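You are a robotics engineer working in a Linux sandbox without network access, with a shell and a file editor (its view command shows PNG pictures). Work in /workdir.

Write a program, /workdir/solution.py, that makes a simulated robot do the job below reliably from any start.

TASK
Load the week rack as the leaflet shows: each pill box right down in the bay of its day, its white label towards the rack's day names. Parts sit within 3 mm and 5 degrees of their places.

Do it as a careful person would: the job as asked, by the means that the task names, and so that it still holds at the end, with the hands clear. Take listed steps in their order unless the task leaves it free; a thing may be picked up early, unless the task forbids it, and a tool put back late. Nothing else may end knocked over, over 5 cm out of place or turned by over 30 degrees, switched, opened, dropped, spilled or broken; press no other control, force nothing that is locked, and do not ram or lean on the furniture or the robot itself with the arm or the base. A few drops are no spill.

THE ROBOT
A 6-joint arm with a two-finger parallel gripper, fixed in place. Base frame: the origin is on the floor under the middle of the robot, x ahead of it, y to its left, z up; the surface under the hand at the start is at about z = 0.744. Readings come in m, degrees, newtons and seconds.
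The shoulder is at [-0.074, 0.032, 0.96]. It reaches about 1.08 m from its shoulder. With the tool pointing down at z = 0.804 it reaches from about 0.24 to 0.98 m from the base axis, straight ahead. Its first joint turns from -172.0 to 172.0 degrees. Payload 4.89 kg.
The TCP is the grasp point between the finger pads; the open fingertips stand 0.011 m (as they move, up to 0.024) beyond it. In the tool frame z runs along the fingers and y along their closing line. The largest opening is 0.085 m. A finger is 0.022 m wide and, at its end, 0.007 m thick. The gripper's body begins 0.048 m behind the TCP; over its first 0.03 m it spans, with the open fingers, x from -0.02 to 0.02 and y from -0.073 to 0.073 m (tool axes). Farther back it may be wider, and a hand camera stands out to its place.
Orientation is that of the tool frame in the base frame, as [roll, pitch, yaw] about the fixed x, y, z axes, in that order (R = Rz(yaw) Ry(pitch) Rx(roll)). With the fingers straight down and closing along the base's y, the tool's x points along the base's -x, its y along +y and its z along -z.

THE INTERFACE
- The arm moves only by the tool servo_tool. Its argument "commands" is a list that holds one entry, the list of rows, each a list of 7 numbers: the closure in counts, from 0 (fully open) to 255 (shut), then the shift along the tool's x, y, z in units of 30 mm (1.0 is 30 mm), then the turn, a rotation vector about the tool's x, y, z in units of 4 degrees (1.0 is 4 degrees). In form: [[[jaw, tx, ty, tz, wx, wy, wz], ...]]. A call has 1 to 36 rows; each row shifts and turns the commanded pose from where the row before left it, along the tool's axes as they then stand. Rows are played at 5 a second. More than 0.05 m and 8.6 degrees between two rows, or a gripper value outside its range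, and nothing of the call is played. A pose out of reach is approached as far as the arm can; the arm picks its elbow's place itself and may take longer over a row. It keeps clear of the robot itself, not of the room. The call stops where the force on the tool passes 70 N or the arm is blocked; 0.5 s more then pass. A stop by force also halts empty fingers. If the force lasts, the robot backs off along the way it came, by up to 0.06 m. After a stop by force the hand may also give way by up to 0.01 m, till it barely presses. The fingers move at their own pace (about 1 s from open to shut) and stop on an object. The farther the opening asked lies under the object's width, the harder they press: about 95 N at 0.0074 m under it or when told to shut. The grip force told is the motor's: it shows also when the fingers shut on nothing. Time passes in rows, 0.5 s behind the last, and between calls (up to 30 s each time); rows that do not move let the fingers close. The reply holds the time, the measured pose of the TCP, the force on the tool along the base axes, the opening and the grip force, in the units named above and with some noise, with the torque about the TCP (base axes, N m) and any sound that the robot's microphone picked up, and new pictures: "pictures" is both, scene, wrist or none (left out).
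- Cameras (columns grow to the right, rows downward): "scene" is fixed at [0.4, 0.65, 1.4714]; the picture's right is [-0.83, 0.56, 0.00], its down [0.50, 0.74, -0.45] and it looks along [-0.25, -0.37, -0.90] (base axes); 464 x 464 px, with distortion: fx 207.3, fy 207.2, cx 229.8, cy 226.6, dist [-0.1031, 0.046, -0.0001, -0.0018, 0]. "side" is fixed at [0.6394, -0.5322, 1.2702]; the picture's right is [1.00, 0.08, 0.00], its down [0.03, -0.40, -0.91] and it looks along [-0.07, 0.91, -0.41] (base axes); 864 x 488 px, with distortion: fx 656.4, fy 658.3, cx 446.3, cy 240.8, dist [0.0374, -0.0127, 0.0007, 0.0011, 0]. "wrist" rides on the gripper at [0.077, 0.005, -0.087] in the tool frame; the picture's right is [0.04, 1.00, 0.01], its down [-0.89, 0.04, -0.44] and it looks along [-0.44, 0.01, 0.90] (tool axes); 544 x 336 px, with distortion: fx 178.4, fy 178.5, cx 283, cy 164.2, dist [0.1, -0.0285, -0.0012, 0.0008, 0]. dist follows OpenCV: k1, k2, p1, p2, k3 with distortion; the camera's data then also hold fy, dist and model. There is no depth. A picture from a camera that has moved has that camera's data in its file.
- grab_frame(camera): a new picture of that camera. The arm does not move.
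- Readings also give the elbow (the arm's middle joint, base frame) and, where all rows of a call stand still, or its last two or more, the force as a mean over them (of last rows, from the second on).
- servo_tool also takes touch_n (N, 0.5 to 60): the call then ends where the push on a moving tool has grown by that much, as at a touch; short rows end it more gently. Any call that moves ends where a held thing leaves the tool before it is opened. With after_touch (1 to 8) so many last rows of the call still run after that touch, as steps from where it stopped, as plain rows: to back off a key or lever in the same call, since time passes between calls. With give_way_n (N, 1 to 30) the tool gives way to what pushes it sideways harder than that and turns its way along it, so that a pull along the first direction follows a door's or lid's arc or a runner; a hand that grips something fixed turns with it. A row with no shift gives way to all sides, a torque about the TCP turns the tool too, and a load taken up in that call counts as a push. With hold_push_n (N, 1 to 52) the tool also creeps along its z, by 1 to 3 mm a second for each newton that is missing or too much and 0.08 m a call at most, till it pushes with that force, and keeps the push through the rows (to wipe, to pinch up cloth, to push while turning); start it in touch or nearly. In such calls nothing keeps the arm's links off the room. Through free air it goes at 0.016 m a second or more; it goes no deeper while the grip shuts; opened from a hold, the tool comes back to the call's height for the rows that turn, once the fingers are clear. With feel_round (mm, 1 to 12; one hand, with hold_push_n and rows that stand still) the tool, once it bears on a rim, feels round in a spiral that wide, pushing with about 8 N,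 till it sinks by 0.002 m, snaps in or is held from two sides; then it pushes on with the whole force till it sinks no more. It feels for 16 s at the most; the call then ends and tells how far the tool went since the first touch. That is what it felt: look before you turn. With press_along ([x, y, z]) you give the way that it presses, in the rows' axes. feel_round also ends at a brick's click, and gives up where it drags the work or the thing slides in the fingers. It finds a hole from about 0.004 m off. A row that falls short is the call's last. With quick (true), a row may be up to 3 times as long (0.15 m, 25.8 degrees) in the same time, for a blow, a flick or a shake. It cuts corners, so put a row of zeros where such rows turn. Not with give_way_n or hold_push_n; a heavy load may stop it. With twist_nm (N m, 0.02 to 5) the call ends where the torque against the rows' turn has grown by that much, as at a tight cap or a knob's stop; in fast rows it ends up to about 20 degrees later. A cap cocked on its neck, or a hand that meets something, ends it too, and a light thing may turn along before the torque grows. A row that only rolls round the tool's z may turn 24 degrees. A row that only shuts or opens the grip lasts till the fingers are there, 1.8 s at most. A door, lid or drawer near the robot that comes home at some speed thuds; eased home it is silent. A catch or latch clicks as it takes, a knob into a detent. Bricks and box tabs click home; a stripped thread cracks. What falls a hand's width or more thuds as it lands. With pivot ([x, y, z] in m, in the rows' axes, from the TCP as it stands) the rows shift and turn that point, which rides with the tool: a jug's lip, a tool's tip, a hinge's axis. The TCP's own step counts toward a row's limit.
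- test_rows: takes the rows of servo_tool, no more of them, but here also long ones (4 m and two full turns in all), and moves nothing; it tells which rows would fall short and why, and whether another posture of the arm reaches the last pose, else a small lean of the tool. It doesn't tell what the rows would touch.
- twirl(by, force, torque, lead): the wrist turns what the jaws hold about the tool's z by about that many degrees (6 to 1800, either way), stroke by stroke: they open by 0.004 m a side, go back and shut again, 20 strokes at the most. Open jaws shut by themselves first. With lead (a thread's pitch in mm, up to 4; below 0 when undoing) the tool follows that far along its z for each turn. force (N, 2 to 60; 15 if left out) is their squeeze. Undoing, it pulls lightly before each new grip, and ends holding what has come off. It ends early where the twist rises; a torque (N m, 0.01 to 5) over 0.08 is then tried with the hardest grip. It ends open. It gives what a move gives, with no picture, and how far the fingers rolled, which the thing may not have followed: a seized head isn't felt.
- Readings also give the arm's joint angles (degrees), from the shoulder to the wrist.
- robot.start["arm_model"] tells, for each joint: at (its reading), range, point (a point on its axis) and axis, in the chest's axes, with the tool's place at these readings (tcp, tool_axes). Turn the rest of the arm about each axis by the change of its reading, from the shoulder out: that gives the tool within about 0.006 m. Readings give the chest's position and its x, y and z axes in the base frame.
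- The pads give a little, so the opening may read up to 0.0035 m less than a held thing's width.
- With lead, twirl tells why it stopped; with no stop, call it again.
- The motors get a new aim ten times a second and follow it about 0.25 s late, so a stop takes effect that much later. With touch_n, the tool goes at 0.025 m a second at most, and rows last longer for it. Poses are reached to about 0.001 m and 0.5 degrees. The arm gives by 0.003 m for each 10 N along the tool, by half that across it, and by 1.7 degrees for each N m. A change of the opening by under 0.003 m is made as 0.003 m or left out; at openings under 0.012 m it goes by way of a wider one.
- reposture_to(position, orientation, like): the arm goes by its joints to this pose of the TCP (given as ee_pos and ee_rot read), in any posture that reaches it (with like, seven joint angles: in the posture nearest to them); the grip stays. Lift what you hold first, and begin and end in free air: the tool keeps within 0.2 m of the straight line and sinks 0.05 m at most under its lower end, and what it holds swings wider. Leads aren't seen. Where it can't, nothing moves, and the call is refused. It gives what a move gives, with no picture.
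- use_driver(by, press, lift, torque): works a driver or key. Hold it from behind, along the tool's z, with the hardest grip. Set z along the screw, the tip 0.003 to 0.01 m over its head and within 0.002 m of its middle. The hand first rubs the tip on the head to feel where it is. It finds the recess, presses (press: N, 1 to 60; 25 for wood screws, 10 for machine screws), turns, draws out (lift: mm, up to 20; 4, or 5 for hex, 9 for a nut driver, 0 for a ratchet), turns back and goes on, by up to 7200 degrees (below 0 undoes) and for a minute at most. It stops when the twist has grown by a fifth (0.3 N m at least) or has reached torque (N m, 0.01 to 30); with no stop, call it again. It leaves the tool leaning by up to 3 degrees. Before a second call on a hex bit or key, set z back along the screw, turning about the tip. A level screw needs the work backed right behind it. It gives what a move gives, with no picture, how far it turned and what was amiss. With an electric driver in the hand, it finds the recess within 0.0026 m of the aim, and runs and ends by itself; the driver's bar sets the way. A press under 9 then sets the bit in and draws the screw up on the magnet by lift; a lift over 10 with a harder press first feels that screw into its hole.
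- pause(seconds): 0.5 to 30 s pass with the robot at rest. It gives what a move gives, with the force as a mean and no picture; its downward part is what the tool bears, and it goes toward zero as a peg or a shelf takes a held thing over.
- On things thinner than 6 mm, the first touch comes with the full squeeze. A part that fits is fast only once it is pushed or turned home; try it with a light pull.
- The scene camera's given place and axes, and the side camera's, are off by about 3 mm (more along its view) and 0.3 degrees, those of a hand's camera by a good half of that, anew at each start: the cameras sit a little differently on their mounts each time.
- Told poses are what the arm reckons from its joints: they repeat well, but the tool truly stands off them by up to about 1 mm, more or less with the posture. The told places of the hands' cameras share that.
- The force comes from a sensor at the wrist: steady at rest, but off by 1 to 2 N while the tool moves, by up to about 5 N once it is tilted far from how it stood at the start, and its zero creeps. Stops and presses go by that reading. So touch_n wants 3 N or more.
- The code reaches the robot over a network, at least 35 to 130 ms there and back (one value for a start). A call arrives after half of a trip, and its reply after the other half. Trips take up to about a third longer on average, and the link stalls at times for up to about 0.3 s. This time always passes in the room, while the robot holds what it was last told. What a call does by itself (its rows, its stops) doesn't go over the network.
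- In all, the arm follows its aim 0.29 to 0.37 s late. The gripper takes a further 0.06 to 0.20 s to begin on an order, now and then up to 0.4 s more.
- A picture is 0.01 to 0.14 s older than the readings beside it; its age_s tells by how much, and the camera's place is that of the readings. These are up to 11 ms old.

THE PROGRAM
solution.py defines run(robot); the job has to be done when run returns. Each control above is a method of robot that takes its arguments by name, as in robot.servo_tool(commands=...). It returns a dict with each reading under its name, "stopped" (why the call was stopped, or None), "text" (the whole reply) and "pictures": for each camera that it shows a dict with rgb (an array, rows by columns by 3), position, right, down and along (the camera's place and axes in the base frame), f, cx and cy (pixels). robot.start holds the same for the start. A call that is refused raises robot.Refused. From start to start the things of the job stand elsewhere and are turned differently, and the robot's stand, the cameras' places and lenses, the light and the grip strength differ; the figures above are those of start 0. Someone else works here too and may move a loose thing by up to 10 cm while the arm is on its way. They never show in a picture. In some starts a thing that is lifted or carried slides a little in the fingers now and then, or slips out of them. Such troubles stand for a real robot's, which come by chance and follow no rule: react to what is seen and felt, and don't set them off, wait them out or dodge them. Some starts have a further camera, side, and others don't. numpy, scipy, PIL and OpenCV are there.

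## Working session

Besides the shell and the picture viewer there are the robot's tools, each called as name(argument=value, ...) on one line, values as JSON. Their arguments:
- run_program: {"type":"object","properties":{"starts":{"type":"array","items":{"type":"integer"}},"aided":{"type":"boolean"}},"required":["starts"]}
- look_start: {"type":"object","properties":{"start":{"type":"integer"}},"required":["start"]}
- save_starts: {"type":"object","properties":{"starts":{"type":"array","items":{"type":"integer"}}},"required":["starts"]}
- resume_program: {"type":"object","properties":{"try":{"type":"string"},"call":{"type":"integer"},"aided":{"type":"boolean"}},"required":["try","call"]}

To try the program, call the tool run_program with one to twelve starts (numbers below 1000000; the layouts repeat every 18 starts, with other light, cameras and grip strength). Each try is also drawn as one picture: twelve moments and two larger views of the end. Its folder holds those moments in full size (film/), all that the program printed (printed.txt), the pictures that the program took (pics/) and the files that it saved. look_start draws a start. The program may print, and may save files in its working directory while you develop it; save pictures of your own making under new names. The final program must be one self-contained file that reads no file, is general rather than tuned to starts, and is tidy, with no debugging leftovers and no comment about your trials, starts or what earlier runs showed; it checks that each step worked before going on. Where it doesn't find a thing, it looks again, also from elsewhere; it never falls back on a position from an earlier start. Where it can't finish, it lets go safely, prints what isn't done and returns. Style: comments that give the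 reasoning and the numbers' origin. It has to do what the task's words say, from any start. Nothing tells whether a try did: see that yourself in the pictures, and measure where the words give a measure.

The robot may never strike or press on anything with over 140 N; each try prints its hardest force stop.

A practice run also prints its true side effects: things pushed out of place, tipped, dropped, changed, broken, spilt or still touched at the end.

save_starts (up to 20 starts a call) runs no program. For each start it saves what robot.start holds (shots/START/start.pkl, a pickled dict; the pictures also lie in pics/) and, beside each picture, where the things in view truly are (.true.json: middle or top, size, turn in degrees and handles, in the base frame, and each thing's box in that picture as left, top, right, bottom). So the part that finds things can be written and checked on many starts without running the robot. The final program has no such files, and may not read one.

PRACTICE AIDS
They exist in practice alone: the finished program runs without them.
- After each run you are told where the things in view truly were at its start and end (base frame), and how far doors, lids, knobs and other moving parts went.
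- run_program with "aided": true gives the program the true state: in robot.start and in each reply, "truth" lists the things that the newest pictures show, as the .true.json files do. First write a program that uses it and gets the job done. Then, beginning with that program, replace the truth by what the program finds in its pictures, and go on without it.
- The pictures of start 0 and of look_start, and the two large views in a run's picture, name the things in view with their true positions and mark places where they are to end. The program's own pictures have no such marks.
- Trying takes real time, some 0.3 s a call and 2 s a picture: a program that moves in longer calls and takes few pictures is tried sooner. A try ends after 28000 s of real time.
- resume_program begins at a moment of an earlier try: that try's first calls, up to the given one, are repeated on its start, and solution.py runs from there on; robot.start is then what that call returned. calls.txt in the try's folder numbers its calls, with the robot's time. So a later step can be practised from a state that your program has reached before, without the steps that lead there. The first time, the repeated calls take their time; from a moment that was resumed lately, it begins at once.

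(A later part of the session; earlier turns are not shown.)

```bash
cd /workdir && sed -n 1,380p src/40_job.py
```

```text
# ---------------------------------------------------------------------------------- looking

class Scene:
    """What is known of the table, the rack and the boxes, and the ways to find out."""

    def __init__(self, arm):
        self.arm = arm
        self.rack = self.table = self.palette = None
        self.mount = np.zeros(6)
        self.boxes = {}                     # day: pose, of those whose pose is known
        self.hints = {}                     # day: where to start looking for one that is not

    @property
    def box_half(self):
        return BOX_HALF * scale_of(self.rack)

    @property
    def entered(self):
        """A box that stands less proud than this is in its bay: the mark lies half way from the
        rim to where a tight bay begins to grip."""
        return BAY_DEPTH * scale_of(self.rack) - .0012

    def solids(self, but=None):
        return [self.rack] + [box for day, box in self.boxes.items() if day != but]

    def around(self, day, place, within=.1):
        return [solid for solid in self.solids(day) if solid.distance(place) < within]

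    def forget(self, day):
        """A box that is not on record was last in the hand, so it is sought under the hand."""
        self.hints[day] = self.boxes.pop(day, self.arm.tool).at

    def floor(self):
        """The height to travel above: a finger's breadth over a box in the rack or on a tray."""
        if self.table is None:
            return ROUGH_TABLE_Z + .1
        tops = [box.at[2] + box.extent(UP) for box in [seat_of(self.rack, 0), *self.boxes.values()]]
        return max(tops) + .015

    def travel(self, target):
        self.arm.travel(target, self.floor(), self.table.leaflet if self.table else [])

    def look(self, pose=None):
        if pose is not None:
            self.travel(pose)
        view = self.arm.picture()
        view.remount(self.mount)
        if self.palette:
            view.classes = self.palette.classify(view.rgb)
        return view

    def overview(self, bearing):
        """High over the table's near side, leaning so that the camera looks out over it."""
        arm = self.arm
        out = heading(np.clip(bearing, -arm.CLEAR_BEARING, arm.CLEAR_BEARING))
        place = arm.base * [1, 1, 0] + arm.CLEAR_RADIUS * out + UP * (ROUGH_TABLE_Z + .38)
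        return arm.posed(place, unit(.3 * out - UP), 0.)

    def viewpoint(self, point, side, distance, height):
        """A pose with the camera that far to one side of a point and the TCP that high over the
        table; leaning, and drawn in, as far as reach and the leaflet ask."""
        arm, out = self.arm, self.arm.outward(point)
        camera = point * [1, 1, 0] + side * distance + UP * (self.table.z + height + .085)
        level = np.column_stack([side, np.cross(side, UP), -UP])
        for drawn_in, lean in itertools.product(np.arange(0, .6, .02), np.arange(0, .5, .08)):
            axes = turn(np.cross(out, UP) * lean) @ level
            tool = Pose(camera - drawn_in * out - axes @ [.078, 0, -.085], axes)   # its told place
            roll = np.clip(arm.roll(tool), .05 - arm.most_roll, arm.most_roll - .05)
            tool = arm.posed(tool.at, axes[:, 2], roll)
            if arm.overreach(tool) < 0 and all(solid.distance(arm.bulk(tool)).min() > .02
                                               for solid in self.table.leaflet):
                break
        return tool

    def survey(self):
        """Finds the rack, calibrates on it, maps the table and notes the boxes in sight."""
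        def look_for_rack(bearing):
            view = self.look(self.overview(bearing))
            return view, rack_guesses(view, ROUGH_TABLE_Z + 2 * RACK_HALF[2], least=.6)

        first = self.arm.bearing(self.arm.tool.at)
        for swing in np.radians([0, -45, 45, -90, 90, -135, 135]):
            overview, guesses = look_for_rack(first + swing)
            if guesses:
                bearing = self.arm.bearing(guesses[0].at)
                overview, guesses = look_for_rack(bearing)
            if guesses and self.calibrate(overview, guesses[0]):
                break
        else:
            raise Trouble("the rack was not found")
        # The table is wider than one picture.
        views = [self.look(self.overview(bearing + swing)) for swing in (-.5, .5, 0)]
        self.table = Table(views, self.rack)
        for view, day in itertools.product(views[::-1], range(7)):
            if day not in self.boxes:
                self.spot(view, day)

    def calibrate(self, overview, rough):
        """Views the rack from several sides. A mounting error of the camera turns with the hand
        while the rack stays put, which tells the two apart."""
        arm, out = self.arm, self.arm.outward(rough.at)

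        def view_from(height, roll, lean):
            tool = arm.posed(rough.at + UP * height, unit(lean * out - UP), roll)
            return self.look(tool.moved(-out * 1.2 * max(arm.overreach(tool), 0)))

        views = [view_from(.17, 0, 0)]
        fits = [fit_rack(views, guess, (.011, .007, .004, .002))
                for guess in rack_guesses(views[0], rough.at[2] + rough.half[2])]
        rough, share, _ = max(fits, key=lambda fit: fit[1], default=(None, 0, None))
        if share < .5:
            return False
        # One leaning view gives the height; three more lie a third of a turn apart.
        views += [view_from(.1, 0, .45)] + [view_from(.11, roll, 0) for roll in (-2.1, 2.1, 0)]
        rack, share, mount = fit_rack(views, rough, (.009, .005, .003, .002), mount=np.zeros(6))
        if share < .7:
            return False
        self.rack, self.mount = rack, mount
        self.palette = read_palette(overview, views[1:], rack)
        return True

    def check_rack(self, view):
        """Fits the rack anew, as it may have been moved; tells whether it shows."""
        riding = {day: self.rack.inverse() @ box for day, box in self.boxes.items()
                  if self.in_bay(day)}
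        others = [box for day, box in self.boxes.items() if day not in riding]
        if self.arm.held is not None:
            others.append(self.arm.tool @ self.arm.held)

        def fitted(guess, reaches):
            hiding = others + [guess @ box for box in riding.values()]
            rack, share, _ = fit_rack([view], guess, reaches, hiding)
            # The bays repeat, so only the names' colours show that the fit is not one bay off.
            return rack, share * (names_agree(view, rack, hiding)
                                  and abs(rack.at[2] - rack.half[2] - self.table.z) < .004)

        rack, share = fitted(self.rack, (.004, .002, .0015))
        if share < .6:
            guesses = rack_guesses(view, self.rack.at[2] + self.rack.half[2], scale_of(self.rack))
            fits = [fitted(guess, (.01, .006, .003, .002)) for guess in [self.rack, *guesses]]
            rack, share = max(fits, key=lambda fit: fit[1])
        if share < .55:
            return False
        self.rack = rack
        self.boxes.update({day: rack @ box for day, box in riding.items()})
        return True

    def find_rack_again(self):
        out = self.arm.outward(self.rack.at)
        poses = [self.viewpoint(self.rack.at, turn(UP * angle) @ -out, .04, height)
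                 for angle, height in ((0, .2), (1.5, .2), (-1.5, .2), (0, .32))]
        if not any(self.check_rack(self.look(pose)) for pose in poses):
            raise Trouble("the rack is no longer to be seen")

    def in_bay(self, day):
        """Whether a day's box stands in its bay the right way round, be it right down or not."""
        box, seat = self.boxes[day], seat_of(self.rack, day)
        proud = box.at[2] - seat.at[2]
        return proud < self.entered and box.near(seat.moved(UP * proud), .009, 15)

    def shows_seated(self, view, day):
        """Whether a day's colour and labels show in a view where those of its seated box would.
        A seated box rates about 0.9, and one turned round or an empty bay about 0.3 at most."""
        seat = seat_of(self.rack, day)
        sighting = Sighting(view, day, self.rack, None, self.around(day, seat.at))
        return sighting.agreement(seat.at[None], seat.axes[None], scale_of(self.rack))[0] > .5

    def sighting(self, view, day, near):
        """The day's colour in a view at the largest patch that could be a box near a point."""
        for middle, mask in patches_of(view, day, self.rack):
            if np.linalg.norm(np.cross(near - view.camera.at, view.ray(middle))) < .05:
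                return Sighting(view, day, self.rack, mask, self.around(day, near))
        return None

    def spot(self, view, day, strict=False):
        """Notes a day's box if it stands in a view; else gives places where its colour shows."""
        z, places = self.table.z + self.box_half[2] + TRAY_FLOOR / 2, []
        for middle, mask in patches_of(view, day, self.rack):
            place = view.point_at(middle, z)
            area = (view.classes[day] * mask).sum() / view.span(1., place) ** 2
            printed = any(solid.hides(view.camera.at, place) for solid in self.table.leaflet)
            # A box shows between 7 and 40 square centimetres of its colour.
            if .0003 < area < .006 and self.table.inside(place) > .01 and not printed:
                sighting = Sighting(view, day, self.rack, mask, self.around(day, place))
                found = locate_box([sighting], place, self.box_half, standing=True)
                # Another box's shaded side can pass for this colour, though never for an exact fit.
                taken = self.around(day, found.pose.at, within=0)
                if found.exact() or (found.sure() and not (strict or taken)):
                    self.boxes[day] = found.pose
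                    return []
                places.append((found.overlap, place))
        return [place for overlap, place in sorted(places, key=lambda p: -p[0]) if overlap > .25]

    def inspect(self, day, place):
        """Views something of a day's colour from several sides and fits a box in any attitude."""
        out = self.arm.outward(place)
        # The first view is from high up: until it looks like a box, its height is not known.
        ways, views, sides = [(-out, .06, .2), (turn(UP * 1.4) @ -out, .12, .2)], [], []
        while ways:
            side, distance, height = ways.pop(0)
            views.append(self.look(self.viewpoint(place, side, distance, height)))
            sightings = list(filter(None, (self.sighting(view, day, place) for view in views)))
            if not sightings:
                return False
            place = crossing([each.view.camera.at for each in sightings],
                             [each.ray for each in sightings], place)
            if ways:
                continue
            found = locate_box(sightings, place, self.box_half, standing=False)
            if found.overlap < .45:
                return False
            # Close views follow, each from a new side and as nearly facing the top label as it can.
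            facing = found.pose.axes[:, 2] - .3 * found.pose.axes[:, 1] - .1 * out
            fresh = [side for side in map(heading, np.radians(np.arange(0, 360, 20)))
                     if all(side @ used < .35 for used in sides)]
            if fresh and not (len(sides) >= 2 and found.sure()):
                sides.append(max(fresh, key=lambda side: side @ facing))
                top = max(self.floor(), found.pose.at[2] + found.pose.extent(UP) + .015)
                ways.append((sides[-1], .12, top + .025 - self.table.z))
        if found.shaped():
            self.boxes[day] = settled(found.pose)
            for view in views:
                self.table.update(view, self.solids())
        return found.shaped()

    def search(self, day):
        """Looks for a box where it was last, then over the whole table; tells whether it shows."""
        arm, rack = self.arm, self.rack.at
        poses = [self.overview(arm.bearing(rack) + swing) for swing in (0, .5, -.5, 1, -1)]
        if day in self.hints:
            hint = self.hints[day]
            poses.insert(0, self.viewpoint(hint, -arm.outward(hint), .06, .22))
        poses.append(self.viewpoint(rack, arm.outward(rack), .12, .2))  # what the rack hides
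        tried = []
        for pose in poses:
            view = self.look(pose)
            self.check_rack(view)
            for place in self.spot(view, day, strict=True)[:3]:
                if all(np.linalg.norm(place - old) > .04 for old in tried):
                    tried.append(place)
                    if self.inspect(day, place):
                        break
            if day in self.boxes:
                return True
        return False

    def refit(self, view, day):
        """Fits a known box anew in a view; tells whether it shows about where it was."""
        box = self.boxes[day]
        ways = freedoms(np.diag([.004, .004, .001]), [UP * .1])
        sightings = [Sighting(view, day, self.rack, None, self.around(day, box.at))]
        found = fit_box(sightings, box, ways)
        if self.in_bay(day):
            if not found.sure():            # it may have stuck at any height
                seat, heights = seat_of(self.rack, day), np.arange(0, self.entered, .006)
                found = best_fit(sightings, [seat.moved(UP * z) for z in heights], ways)
        elif upright(box) and not found.exact():
            sighting = self.sighting(view, day, box.at)
            if sighting:
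                middle = view.point_at(sighting.middle, box.at[2])
                found = max(found, locate_box([sighting], middle, box.half, standing=True),
                            key=lambda found: (found.sure(), found.merit()))
        good = found.sure() if upright(box) else found.shaped()
        if good:
            self.boxes[day] = found.pose
        return good

    def review(self, day, pose):
        """Takes a fresh look at a box and at what is near it, as any of it may have been moved.
        Gloss can wash a box out from one side, so other sides are tried too."""
        place = self.boxes[day].at
        sides = [turn(UP * angle) @ -self.arm.outward(place) for angle in (1, -1)]
        for pose in [pose, *(self.viewpoint(place, side, .11, .14) for side in sides)]:
            view = self.look(pose)
            if self.rack.distance(place) < .15:
                self.check_rack(view)
            for other in set(range(7)) - {day}:
                if other not in self.boxes or (not self.in_bay(other)
                                               and self.boxes[other].distance(place) < .2
                                               and not self.refit(view, other)):
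                    self.spot(view, other)
            if self.refit(view, day):
                return
        raise Trouble("it does not show where it was")

    def measure_held(self, view, day, foot_hidden=False):
        """Fits the held box, which can slide and swing between the pads."""
        tool = self.arm.tool
        box, (x, y, z) = tool @ self.arm.held, tool.axes.T
        sightings = [Sighting(view, day, self.rack, None, self.around(day, box.at))]
        ways = freedoms([x * .004, z * .004, y * .001], [y * .1, x * .01, z * .02])
        found = fit_box(sightings, box, ways)
        if not found.exact():
            slides = grid((0, -.007, .007), (0, -.008, .008, .016), (0, -.25, .25, -.5, .5))
            starts = [box.moved(x * dx + z * dz, y * swing) for dx, dz, swing in slides]
            found = best_fit(sightings, starts, ways)
        if foot_hidden:
            # Such a fit drifts along the line of sight, so a plain slide up or down is preferred.
            starts = [box.moved(UP * dz) for dz in (0, .005, .01)]
            slid = best_fit(sightings, starts, freedoms([UP * .002]))
            if slid.shaped() and slid.merit() > found.merit() - .15:
                found = slid
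        if not found.shaped():
            raise Trouble("it does not show in the fingers as expected")
        self.arm.held = tool.inverse() @ found.pose


# ---------------------------------------------------------------------------------- planning

Grip = namedtuple("Grip", "tool width opening")
LIFT = .085                                 # lifts a box's foot clear of the other boxes
LET_GO = .009                               # the fingers open by this much to let go


class Planner:
    """Chooses how to take a box and where to put it, so that the hand is clear at both ends."""

    def __init__(self, scene):
        self.scene, self.arm = scene, scene.arm

    def clearance(self, tool, opening, day, slack=0.):
        """The hand's least distance from all but the day's box; below zero too where the arm
        cannot take that pose and lift from it. Slack (0 to 1) gives up the reserve for that."""
        arm, scene = self.arm, self.scene
        if (max(arm.overreach(tool), arm.overreach(tool.moved(UP * LIFT))) > .002 * slack
                or abs(arm.roll(tool)) > arm.most_roll - .06 * (1 - slack)):
            return -1.
        links = arm.links(tool)
        if (links[:, 2].min() < scene.table.z + TRAY_RIM + arm.LINK_RADIUS
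                or any(solid.distance(links).min() < arm.LINK_RADIUS
                       for solid in scene.solids(day) + scene.table.leaflet)):
            return -1.
        points = tool.outer(hand_points(round(opening * 1000)))
        gaps = [(points[:, 2] - scene.table.ground(points)).min() + .001]
        gaps += [solid.distance(points).min() for solid in scene.around(day, tool.at, .25)]
        gaps += [solid.distance(points).min() - .008 for solid in scene.table.leaflet]
        return min(gaps)

    def strain(self, tool):
        """Upright tools, with the camera towards the robot, are preferred."""
        return lean_of(tool) ** 2 + .01 * self.arm.roll(tool) ** 2

    def open_spot(self, day, near, space):
        """The nearest spot of the table that is, in order of weight: bare and that far from the
        rack and the boxes, in easy reach, and farther from the edge than a fallen box bounces."""
        table = self.scene.table
        points, lack = table.points[table.bare], np.maximum(.07 - table.depth_in(table.bare), 0)
        for solid in self.scene.solids(day) + table.leaflet:
            lack = np.maximum(lack, space - solid.distance(points))
        cost = (np.linalg.norm((points - near)[:, :2], axis=1) + 20 * lack
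                + 5 * np.maximum(np.abs(self.arm.radius(points) - .62) - .12, 0)
                + 4 * np.maximum(.2 - table.depth_in(table.extent), 0))
        return points[cost.argmin()]

    def resting_poses(self, day, near):
        """Poses for a box in the open, in three ranks: upright, on a side or an end, and upside
        down. From each of them one move can take the box up by a rank."""
        def resting(space, *quarter_turns):
            spot = self.open_spot(day, near, space)
            boxes = [Pose(spot, axes @ turn(np.array(way) * np.pi / 2), self.scene.box_half)
                     for way in quarter_turns for axes in STANDING]
            return [box.moved(UP * box.extent(UP)) for box in boxes]

        def inward(box, axis):
            return box.axes[:, axis] @ self.arm.wrist(box.at, -UP)[0]

        # The last joint lacks a full turn, and must get round an upright box from either side.
        # To tip a box up, the hand leans over its top: that takes space, and reach if outward.
        return ([box for box in resting(.12, (0, 0, 0)) if abs(inward(box, 0)) < .93],
                [box for box in resting(.16, (0, 1, 0), (0, -1, 0), (1, 0, 0), (-1, 0, 0))
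                 if inward(box, 2) > 0],
                resting(.16, (0, 2, 0)))

    def placing(self, day, held, width, targets, slack=0.):
        """The easiest of the target poses for a box held like this, as (cost, target)."""
        tools = [(target @ held.inverse(), target) for target in targets]
        options = [(self.strain(tool), tool, target) for tool, target in tools
                   if lean_of(tool) < 1.2]  # leaning further, the wrist would meet the table
        for cost, tool, target in sorted(options, key=lambda option: option[0]):
            if all(self.clearance(tool, opening, day, slack) > .0035 - .003 * slack
```

```bash
cd /workdir && sed -n 381,730p src/40_job.py; cat src/90_dev.py
```

```text
                   for opening in (width, width + LET_GO)):
                return cost, target
        return None

    def pinches(self, box):
        """Tool poses that pinch a box by any pair of its faces, as (cost, tool, width)."""
        for axis, side in itertools.product(range(3), (-1, 1)):
            closing, width = box.axes[:, axis] * side, 2 * box.half[axis]
            if abs(closing[2]) > .65:
                continue
            up = unit(UP - closing * closing[2])
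            level = np.cross(closing, up)
            spare = box.extent(level) - .012
            pad = grid(np.arange(-.01, .011, .002), [0],
                       fingertip(width) - np.arange(.001, .03, .002))
            for lean, depth, shift in itertools.product(
                    np.radians(np.arange(-60, 61, 6)), (.016, .011, .006, .002, -.001, -.004),
                    (0, -spare, spare) if spare > .005 else (0,)):
                # The spot of the pads that lies 0.01 m behind the tips goes so deep under the top.
                pointing = turn(closing * lean) @ -up
                spot = box.at + up * (box.extent(up) - depth) + level * shift
                tool = Pose(spot - pointing * (fingertip(width) - .01),
                            np.column_stack([np.cross(closing, pointing), closing, pointing]))
                bearing = np.mean(box.distance(tool.outer(pad)) < 0)
                if bearing > .17:           # a square centimetre of each pad
                    yield self.strain(tool) + .7 / bearing + 15 * abs(shift), tool, width

    def clear_grip(self, day, tool, width):
        """The pinch as (further cost, grip), or None if the hand cannot get there."""
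        if self.clearance(tool, width, day) < .003:
            return None
        # The opening is shared out between room for the box and room for its neighbours.
        room, opening = max((min(self.clearance(tool, width + 2 * gap, day), gap * .7),
                             width + 2 * gap) for gap in (.009, .006, .0035))
        return (100 * max(.004 - room, 0), Grip(tool, width, opening)) if room > .0015 else None

    def fits_bay(self, held, slack=0.):
        """Only a grip on the two narrow ends leaves the fingers clear of the next bays. It has to
        be nearly upright, too, or the box's foot is hidden from the camera behind its top."""
        return abs(held.axes[1, 1]) > .9 and lean_of(held) < np.radians(15 + 8 * slack)

    def choose_grip(self, day, to_bay):
        """A grip that takes the box straight to its bay, if that is wanted and can be done; else
        one that takes it to a better resting pose than it has. None if there is neither."""
        box, seat = self.scene.boxes[day], [seat_of(self.scene.rack, day)]
        pinches = sorted(self.pinches(box), key=lambda pinch: pinch[0])
        clear_grip = functools.lru_cache(maxsize=None)(self.clear_grip)
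        for targets in (seat, *self.resting_poses(day, box.at)):
            if targets is not seat and any(box.near(target, .03, 8) for target in targets):
                break
            least, best = np.inf, None
            for cost, tool, width in pinches:
                if cost > least:
                    break
                held = tool.inverse() @ box
                if targets is seat:
                    if not (to_bay and upright(box) and self.fits_bay(held)):
                        continue
                    # From Sunday's side the camera looks over empty bays and sees more.
                    cost += .05 * (held.axes[0, 0] < 0)
                grip = clear_grip(day, tool, width)
                placing = grip and self.placing(day, held, width, targets)
                if placing and cost + grip[0] + placing[0] < least:
                    least, best = cost + grip[0] + placing[0], grip[1]
            if best:
                return best
        return None

    def choose_target(self, day, to_bay):
        """The tool pose at which to let the held box go, and whether that is in its bay."""
        held, width = self.arm.held, self.arm.held_width
        seat = [seat_of(self.scene.rack, day)] if to_bay and self.fits_bay(held, slack=1.) else []
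        for targets in (seat, *self.resting_poses(day, (self.arm.tool @ held).at)):
            placing = self.placing(day, held, width, targets, slack=1.)
            if placing:
                return placing[1] @ held.inverse(), targets is seat
        raise Trouble("no place was found to put it, the way it sits in the fingers")

    def pressing(self, day):
        """The tool pose at which the shut fingertips lie on the middle of a seated box's top."""
        arm, seat = self.arm, seat_of(self.scene.rack, day)
        top, roll = seat.outer(UP * seat.half), np.clip(arm.roll(arm.tool), -2.8, 2.8)
        for lean in np.arange(0, .7, .1):
            tool = arm.posed(top, unit(lean * arm.outward(top) - UP), roll)
            points = tool.outer(hand_points(0))
            tool = tool.moved(top - points[points[:, 2] < points[:, 2].min() + .0005].mean(0))
            if arm.overreach(tool.moved(UP * .04)) < 0:
                break
        return tool


# ---------------------------------------------------------------------------------- the job

class Job:
    TOUCH = 5.          # newtons: well over the moving sensor's 2 N, and harmless to the parts
    FIRM = 20.          # for a box that sits tight in its bay
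    HARDEST = 61.       # between the 49 N that a push fit may need and the arm's stop at 70 N
    SQUEEZE = .0055     # asked under the box's width, for a grip of up to about 50 N
    STAGES = 10         # for each box; one that has fallen over needs up to four

    def __init__(self, robot):
        self.arm = Arm(robot)
        self.scene = Scene(self.arm)
        self.planner = Planner(self.scene)
        self.done = set()
        self.jammed = set()                 # would not be pressed down, so are to be put in anew

    def above(self, tool):
        """The pose over a tool pose from which the hand comes down between its own fingers'
        planes, with all that it holds over the travelling height."""
        closing = tool.axes[:, 1]
        up = UP - closing * closing[2]
        rise = self.scene.floor() + .003 - self.arm.bulk(tool)[:, 2].min()
        return tool.moved(up / up[2] * max(rise, .02))

    def approach(self, day, to_bay):
        """Chooses a grip by a fresh look from just over the box; None if no grip is clear."""
        arm, scene = self.arm, self.scene
        grip, arm.opening = self.planner.choose_grip(day, to_bay), WIDE_OPEN
        for _ in range(3):
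            place = scene.boxes[day].at
            scene.review(day, self.above(grip.tool) if grip
                         else scene.viewpoint(place, -arm.outward(place), .06, .14))
            grip = self.planner.choose_grip(day, to_bay)
            if grip is None or self.above(grip.tool).near(arm.tool, .025, 15):
                break
        return grip

    def pick(self, day, grip):
        """Takes a box; the opening has to match its width, within the told give of the pads."""
        arm, scene = self.arm, self.scene
        arm.opening = grip.opening
        scene.travel(self.above(grip.tool))
        free = arm.load
        arm.play([grip.tool], step=.005, touch_n=self.TOUCH)
        if not arm.tool.near(grip.tool, .004, 3):
            raise Trouble("the fingers did not get down to it")
        arm.set_opening(grip.width - self.SQUEEZE)
        arm.held_width = arm.reading["finger_gap"]
        if abs(arm.held_width - grip.width) > .004 or not arm.grips():
            raise Trouble(f"the fingers closed to {arm.held_width:.4f} m, not {grip.width:.4f} m")
        arm.held = arm.tool.inverse() @ scene.boxes.pop(day)
        arm.held.at[1] = 0                  # the fingers centre it
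        if not self.lifts(free):
            self.let_go(day)
            raise Trouble("something heavy comes up with it")

    def lifts(self, free):
        """Lifts the held box a little, or puts it back if the load grows over that of the free
        hand: a box weighs under 1 N, and one end of the rack about 4 N."""
        arm, start = self.arm, self.arm.tool
        arm.go([start.moved(UP * .02)], step=.007, rest=2)
        light = arm.load - free < 2.7
        if not light:
            arm.go([start], step=.005)
        return light

    def deliver(self, day, to_bay):
        """Carries the held box over its target, sees how it sits in the fingers and where the
        target is now, and puts it down."""
        arm, scene = self.arm, self.scene
        tool, in_bay = self.planner.choose_target(day, to_bay)
        for _ in range(8):
            view = scene.look(self.above(tool))
            scene.measure_held(view, day)
            if not in_bay:
                scene.table.update(view, scene.solids() + [arm.tool @ arm.held])
            elif not scene.check_rack(view):
                scene.find_rack_again()
            tool, in_bay = self.planner.choose_target(day, in_bay)
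            if self.above(tool).near(arm.tool, .03, 20):
                scene.travel(self.above(tool))
                if self.enter_bay(day) if in_bay else self.lower(tool):
                    self.let_go(day)
                    return
        raise Trouble("it could not be put where it was to go")

    def lower(self, tool):
        """Lowers the held box till it bears; tells whether that is about at the table's height."""
        self.arm.play([tool.moved(-UP * .01)], step=.004, touch_n=self.TOUCH)
        return self.arm.tool.at[2] - tool.at[2] < .008

    def bay_pose(self, day, proud):
        """The tool pose at which the held box stands that high over its seat."""
        return seat_of(self.scene.rack, day).moved(UP * proud) @ self.arm.held.inverse()

    def proud(self, day):
        return self.arm.tool.at[2] - self.bay_pose(day, 0).at[2]

    def push(self, tool):
        """Pushes firmly down to a tool pose. The arm gives, so the aim lies well under it."""
        self.arm.play([tool.moved(-UP * .014)], step=.003, touch_n=self.FIRM)

    def enter_bay(self, day):
        """Lines the held box up just over its bay and pushes it in; tells whether it went."""
        arm, scene = self.arm, self.scene
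        if not arm.play([self.bay_pose(day, BAY_DEPTH + .006)], step=.005, touch_n=self.TOUCH):
            return False
        view, free = scene.look(), arm.load
        scene.measure_held(view, day, foot_hidden=True)
        if not (scene.check_rack(view)
                and self.bay_pose(day, self.proud(day)).near(arm.tool, .005, 5)):
            return False                    # the rack or the box has shifted
        arm.go([self.bay_pose(day, BAY_DEPTH + .005)], step=.005, rest=0)
        arm.play([self.bay_pose(day, BAY_DEPTH / 2)], step=.003, touch_n=self.FIRM)
        # On the rim a weak grip slides down the box, so the tool's height alone does not tell.
        scene.measure_held(scene.look(), day, foot_hidden=True)
        # A box that lifts the rack is in, too; it is not drawn back, which would drag the rack.
        entered = self.proud(day) < scene.entered or not self.lifts(free)
        if entered:
            self.push(self.bay_pose(day, 0))
        return entered

    def let_go(self, day):
        arm = self.arm
        self.scene.boxes[day], arm.held = settled(arm.tool @ arm.held), None
        self.withdraw()

    def withdraw(self):
        arm = self.arm
        arm.set_opening(min(arm.reading["finger_gap"] + LET_GO, WIDE_OPEN))
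        arm.go([self.above(arm.aim)], step=.015)

    def press(self, day):
        """Presses on a box in its bay with the shut fingertips, which feel its height better than
        the camera sees it; tells whether it is right down, within the task's 3 mm."""
        arm, tool = self.arm, self.planner.pressing(day)
        self.scene.travel(self.above(tool).moved(UP * (fingertip(0) - fingertip(WIDE_OPEN))))
        arm.set_opening(0.)
        self.push(tool)
        for _ in range(20):
            height = arm.tool.at[2]
            hardest = arm.bear_down(self.HARDEST)
            proud, sinks = arm.tool.at[2] - tool.at[2], arm.tool.at[2] < height - .0006
            if proud < -.003 or (not sinks and (hardest or proud < .0015)):
                break
        arm.go([self.above(arm.tool)], step=.015)
        arm.set_opening(WIDE_OPEN)
        if proud < -.003:
            raise Trouble("it is not felt in its bay")
        self.scene.boxes[day] = seat_of(self.scene.rack, day).moved(UP * proud * (proud > .003))
        return proud < .003

    def set_aside(self, day):
        grip = self.approach(day, to_bay=False)
        if grip:
            self.pick(day, grip)
            self.deliver(day, to_bay=False)
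        return bool(grip)

    def make_room(self, day):
        """Sets aside the loose box that stands nearest to this one or to its bay."""
        scene = self.scene
        places = np.array([scene.boxes[day].at, seat_of(scene.rack, day).at])
        gaps = {other: box.distance(places).min() for other, box in scene.boxes.items()
                if other != day and not scene.in_bay(other)}
        if not any(self.attempt(self.set_aside, other)
                   for other in sorted(gaps, key=gaps.get) if gaps[other] < .12):
            raise Trouble("no grip on it is clear")

    def loose(self, day):
        return day in self.jammed or not self.scene.in_bay(day)

    def advance(self, day):
        """Takes a box one stage on; tells whether it is now right down in its bay. Each look may
        show that it stands otherwise than was thought, so that is asked anew after each."""
        grip = self.loose(day) and self.approach(day, to_bay=True)
        if self.loose(day):
            if not grip:
                self.make_room(day)
                return False
            self.jammed.discard(day)
            self.pick(day, grip)
            self.deliver(day, to_bay=True)
        if not self.loose(day):
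            self.scene.review(day, self.above(self.planner.pressing(day)))
        if not self.loose(day) and not self.press(day):
            self.jammed.add(day)
        return not self.loose(day)

    def attempt(self, step, day):
        """Runs a step on a box. After a trouble the hand is emptied without dropping anything,
        and the box has to be found anew."""
        arm = self.arm
        try:
            return step(day)
        except Trouble as trouble:
            print(f"{DAYS[day]}'s box: {trouble}")
        with contextlib.suppress(Trouble):
            if arm.held is not None:
                tool, _ = self.planner.choose_target(day, to_bay=False)
                self.scene.travel(self.above(tool))
        with contextlib.suppress(Trouble):
            if arm.held is not None:
                self.lower(arm.aim.moved(UP * (self.scene.table.z - arm.bulk(arm.aim)[:, 2].min())))
        arm.held = None
        self.scene.forget(day)
        self.withdraw()
        arm.opening = WIDE_OPEN
        return False

    def load(self, day):
        for _ in range(self.STAGES):
            if day not in self.scene.boxes and not self.attempt(self.scene.search, day):
                print(f"{DAYS[day]}'s box is nowhere to be seen")
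                return
            if self.attempt(self.advance, day):
                self.done.add(day)
                return

    def check(self):
        """Looks the rack over. A box counts as done only if it shows in its seat in some view."""
        scene, unseen = self.scene, set(self.done)
        self.arm.opening = WIDE_OPEN
        for day, angle in ((3, 0), (1, -.8), (5, .8)):
            side = turn(UP * angle) @ -scene.rack.axes[:, 1]
            view = scene.look(scene.viewpoint(seat_of(scene.rack, day).at, side, .05, .12))
            if not scene.check_rack(view):
                scene.find_rack_again()
            unseen -= {day for day in unseen if scene.shows_seated(view, day)}
            if not unseen:
                return
        self.done -= unseen

    def run(self):
        try:
            self.scene.survey()
            for _ in range(3):
                for day in sorted(set(range(7)) - self.done):
                    self.load(day)
                self.check()
                if len(self.done) == 7:
                    break
            rack = self.scene.rack.at
            self.scene.travel(self.scene.viewpoint(rack, -self.arm.outward(rack), .2, .25))
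        except Trouble as trouble:
            print(f"Stopped: {trouble}")
        left = [name for day, name in enumerate(DAYS) if day not in self.done]
        print(f"Not seen right down in their bays: {', '.join(left)}" if left
              else "All seven boxes are right down in their bays.")


def run(robot):
    Job(robot).run()


# ---- development harness (not part of the final program)
import pickle as _pk, time as _tm, traceback as _tb, builtins as _bi
_run = run
_LOG = []
def _say(*a):
    with open('dev.txt', 'a') as f: _bi.print(f'[{len(_LOG)}]', *a, file=f)
def print(*a):
    _say('PRINT', *a); _bi.print(*a)
def _fmt(x):
    if isinstance(x, Found): return f'Found({_fmt(x.pose)} ov{x.overlap:.2f} ed{x.edges:.2f} lb{x.label:.2f})'
    if isinstance(x, Pose): return f"<{' '.join(f'{v*1000:.1f}' for v in x.at)}|{' '.join(f'{v:.1f}' for v in Rotation.from_matrix(x.axes).as_euler('xyz', True))}>"
    if isinstance(x, (tuple, list)): return '(' + ', '.join(map(_fmt, x)) + ')'
    if isinstance(x, np.ndarray): return np.array2string(x, precision=4, suppress_small=True)
    if isinstance(x, (float, np.floating)): return f'{x:.4f}'
    return str(x) if isinstance(x, (int, str, bool, np.bool_, type(None))) else type(x).__name__
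def _trace(owner, name, extra=None):
    f = getattr(owner, name) if owner else globals()[name]
    def g(*a, **k):
        r = f(*a, **k)
        _say(name, *[x for x in a if isinstance(x, int)], '->', _fmt(r), _fmt(extra(*a)) if extra else ''); return r
    if owner: setattr(owner, name, g)
    else: globals()[name] = g
_FITS = []
_fit_box = fit_box
def fit_box(*a):
    r = _fit_box(*a); _FITS.append(r); return r
def _best(*a):
    r = (len(_FITS), max(_FITS, key=Found.merit) if _FITS else None); _FITS.clear(); return r
_trace(Scene, 'refit', _best); _trace(Scene, 'spot', _best); _trace(Scene, 'inspect', lambda s, d, p: (_best()[0], s.boxes.get(d)))
_trace(Scene, 'measure_held', lambda s, *a: (_best(), s.arm.held))
_trace(Planner, 'choose_grip'); _trace(Planner, 'choose_target'); _trace(Table, 'find_leaflet')
for _n in ('enter_bay',): _trace(Job, _n, lambda s, d: seat_of(s.scene.rack, d).inverse() @ s.arm.tool @ s.arm.held)
_trace(Planner, 'pressing'); _trace(Scene, 'shows_seated'); _trace(Job, 'press'); _trace(Arm, 'bear_down', lambda a, f: (a.tool.at, np.array(a.reading['ft_force'])))
_RF = []
_fit_rack = fit_rack
def fit_rack(*a, **k):
    r = _fit_rack(*a, **k); _RF.append(r); return r
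def _bestrack(*a):
    r = (len(_RF), max(_RF[-1:] if len(_RF[-1][2] if _RF[-1][2] is not None else []) else _RF, key=lambda r: r[1])); _RF.clear(); return r
_trace(Scene, 'check_rack', _bestrack); _trace(Scene, 'calibrate', _bestrack)
_locate = locate_box
def locate_box(s, m, h, standing):
    r = _locate(s, m, h, standing)
    if not standing: _say('locate6', len(s), _fmt(r))
    return r
class _Rec:
    def __init__(s, r): s.r = r; s.start = r.start; s.Refused = r.Refused
    def __getattr__(s, n):
        def f(**k):
            r = getattr(s.r, n)(**k); _LOG.append((n, k, r))
            if n != 'grab_frame' and (r['stopped'] or 'sound' in r['text'] or 'feel_round' in k):
                _say('STOP', {a: b for a, b in k.items() if a != 'commands'}, (r['stopped'] or '').replace('the force on the tool changed by as much as was asked', 'touch').split(';')[0][:110], r['ee_pos'], r['ft_force'], r['finger_gap'], r['finger_force'], [l for l in r['text'].split('\n') if 'sound' in l])
            return r
        return f
def run(robot):
    import warnings; warnings.filterwarnings('ignore', 'Gimbal')
    t = _tm.process_time()
    try: _run(_Rec(robot))
    except Exception:
        _say(_tb.format_exc()); raise
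    finally:
        _say('cpu', round(_tm.process_time() - t))
        if not getattr(robot, 'replay', False) is True: _pk.dump((robot.start, _LOG), open('log.pkl', 'wb'))
```

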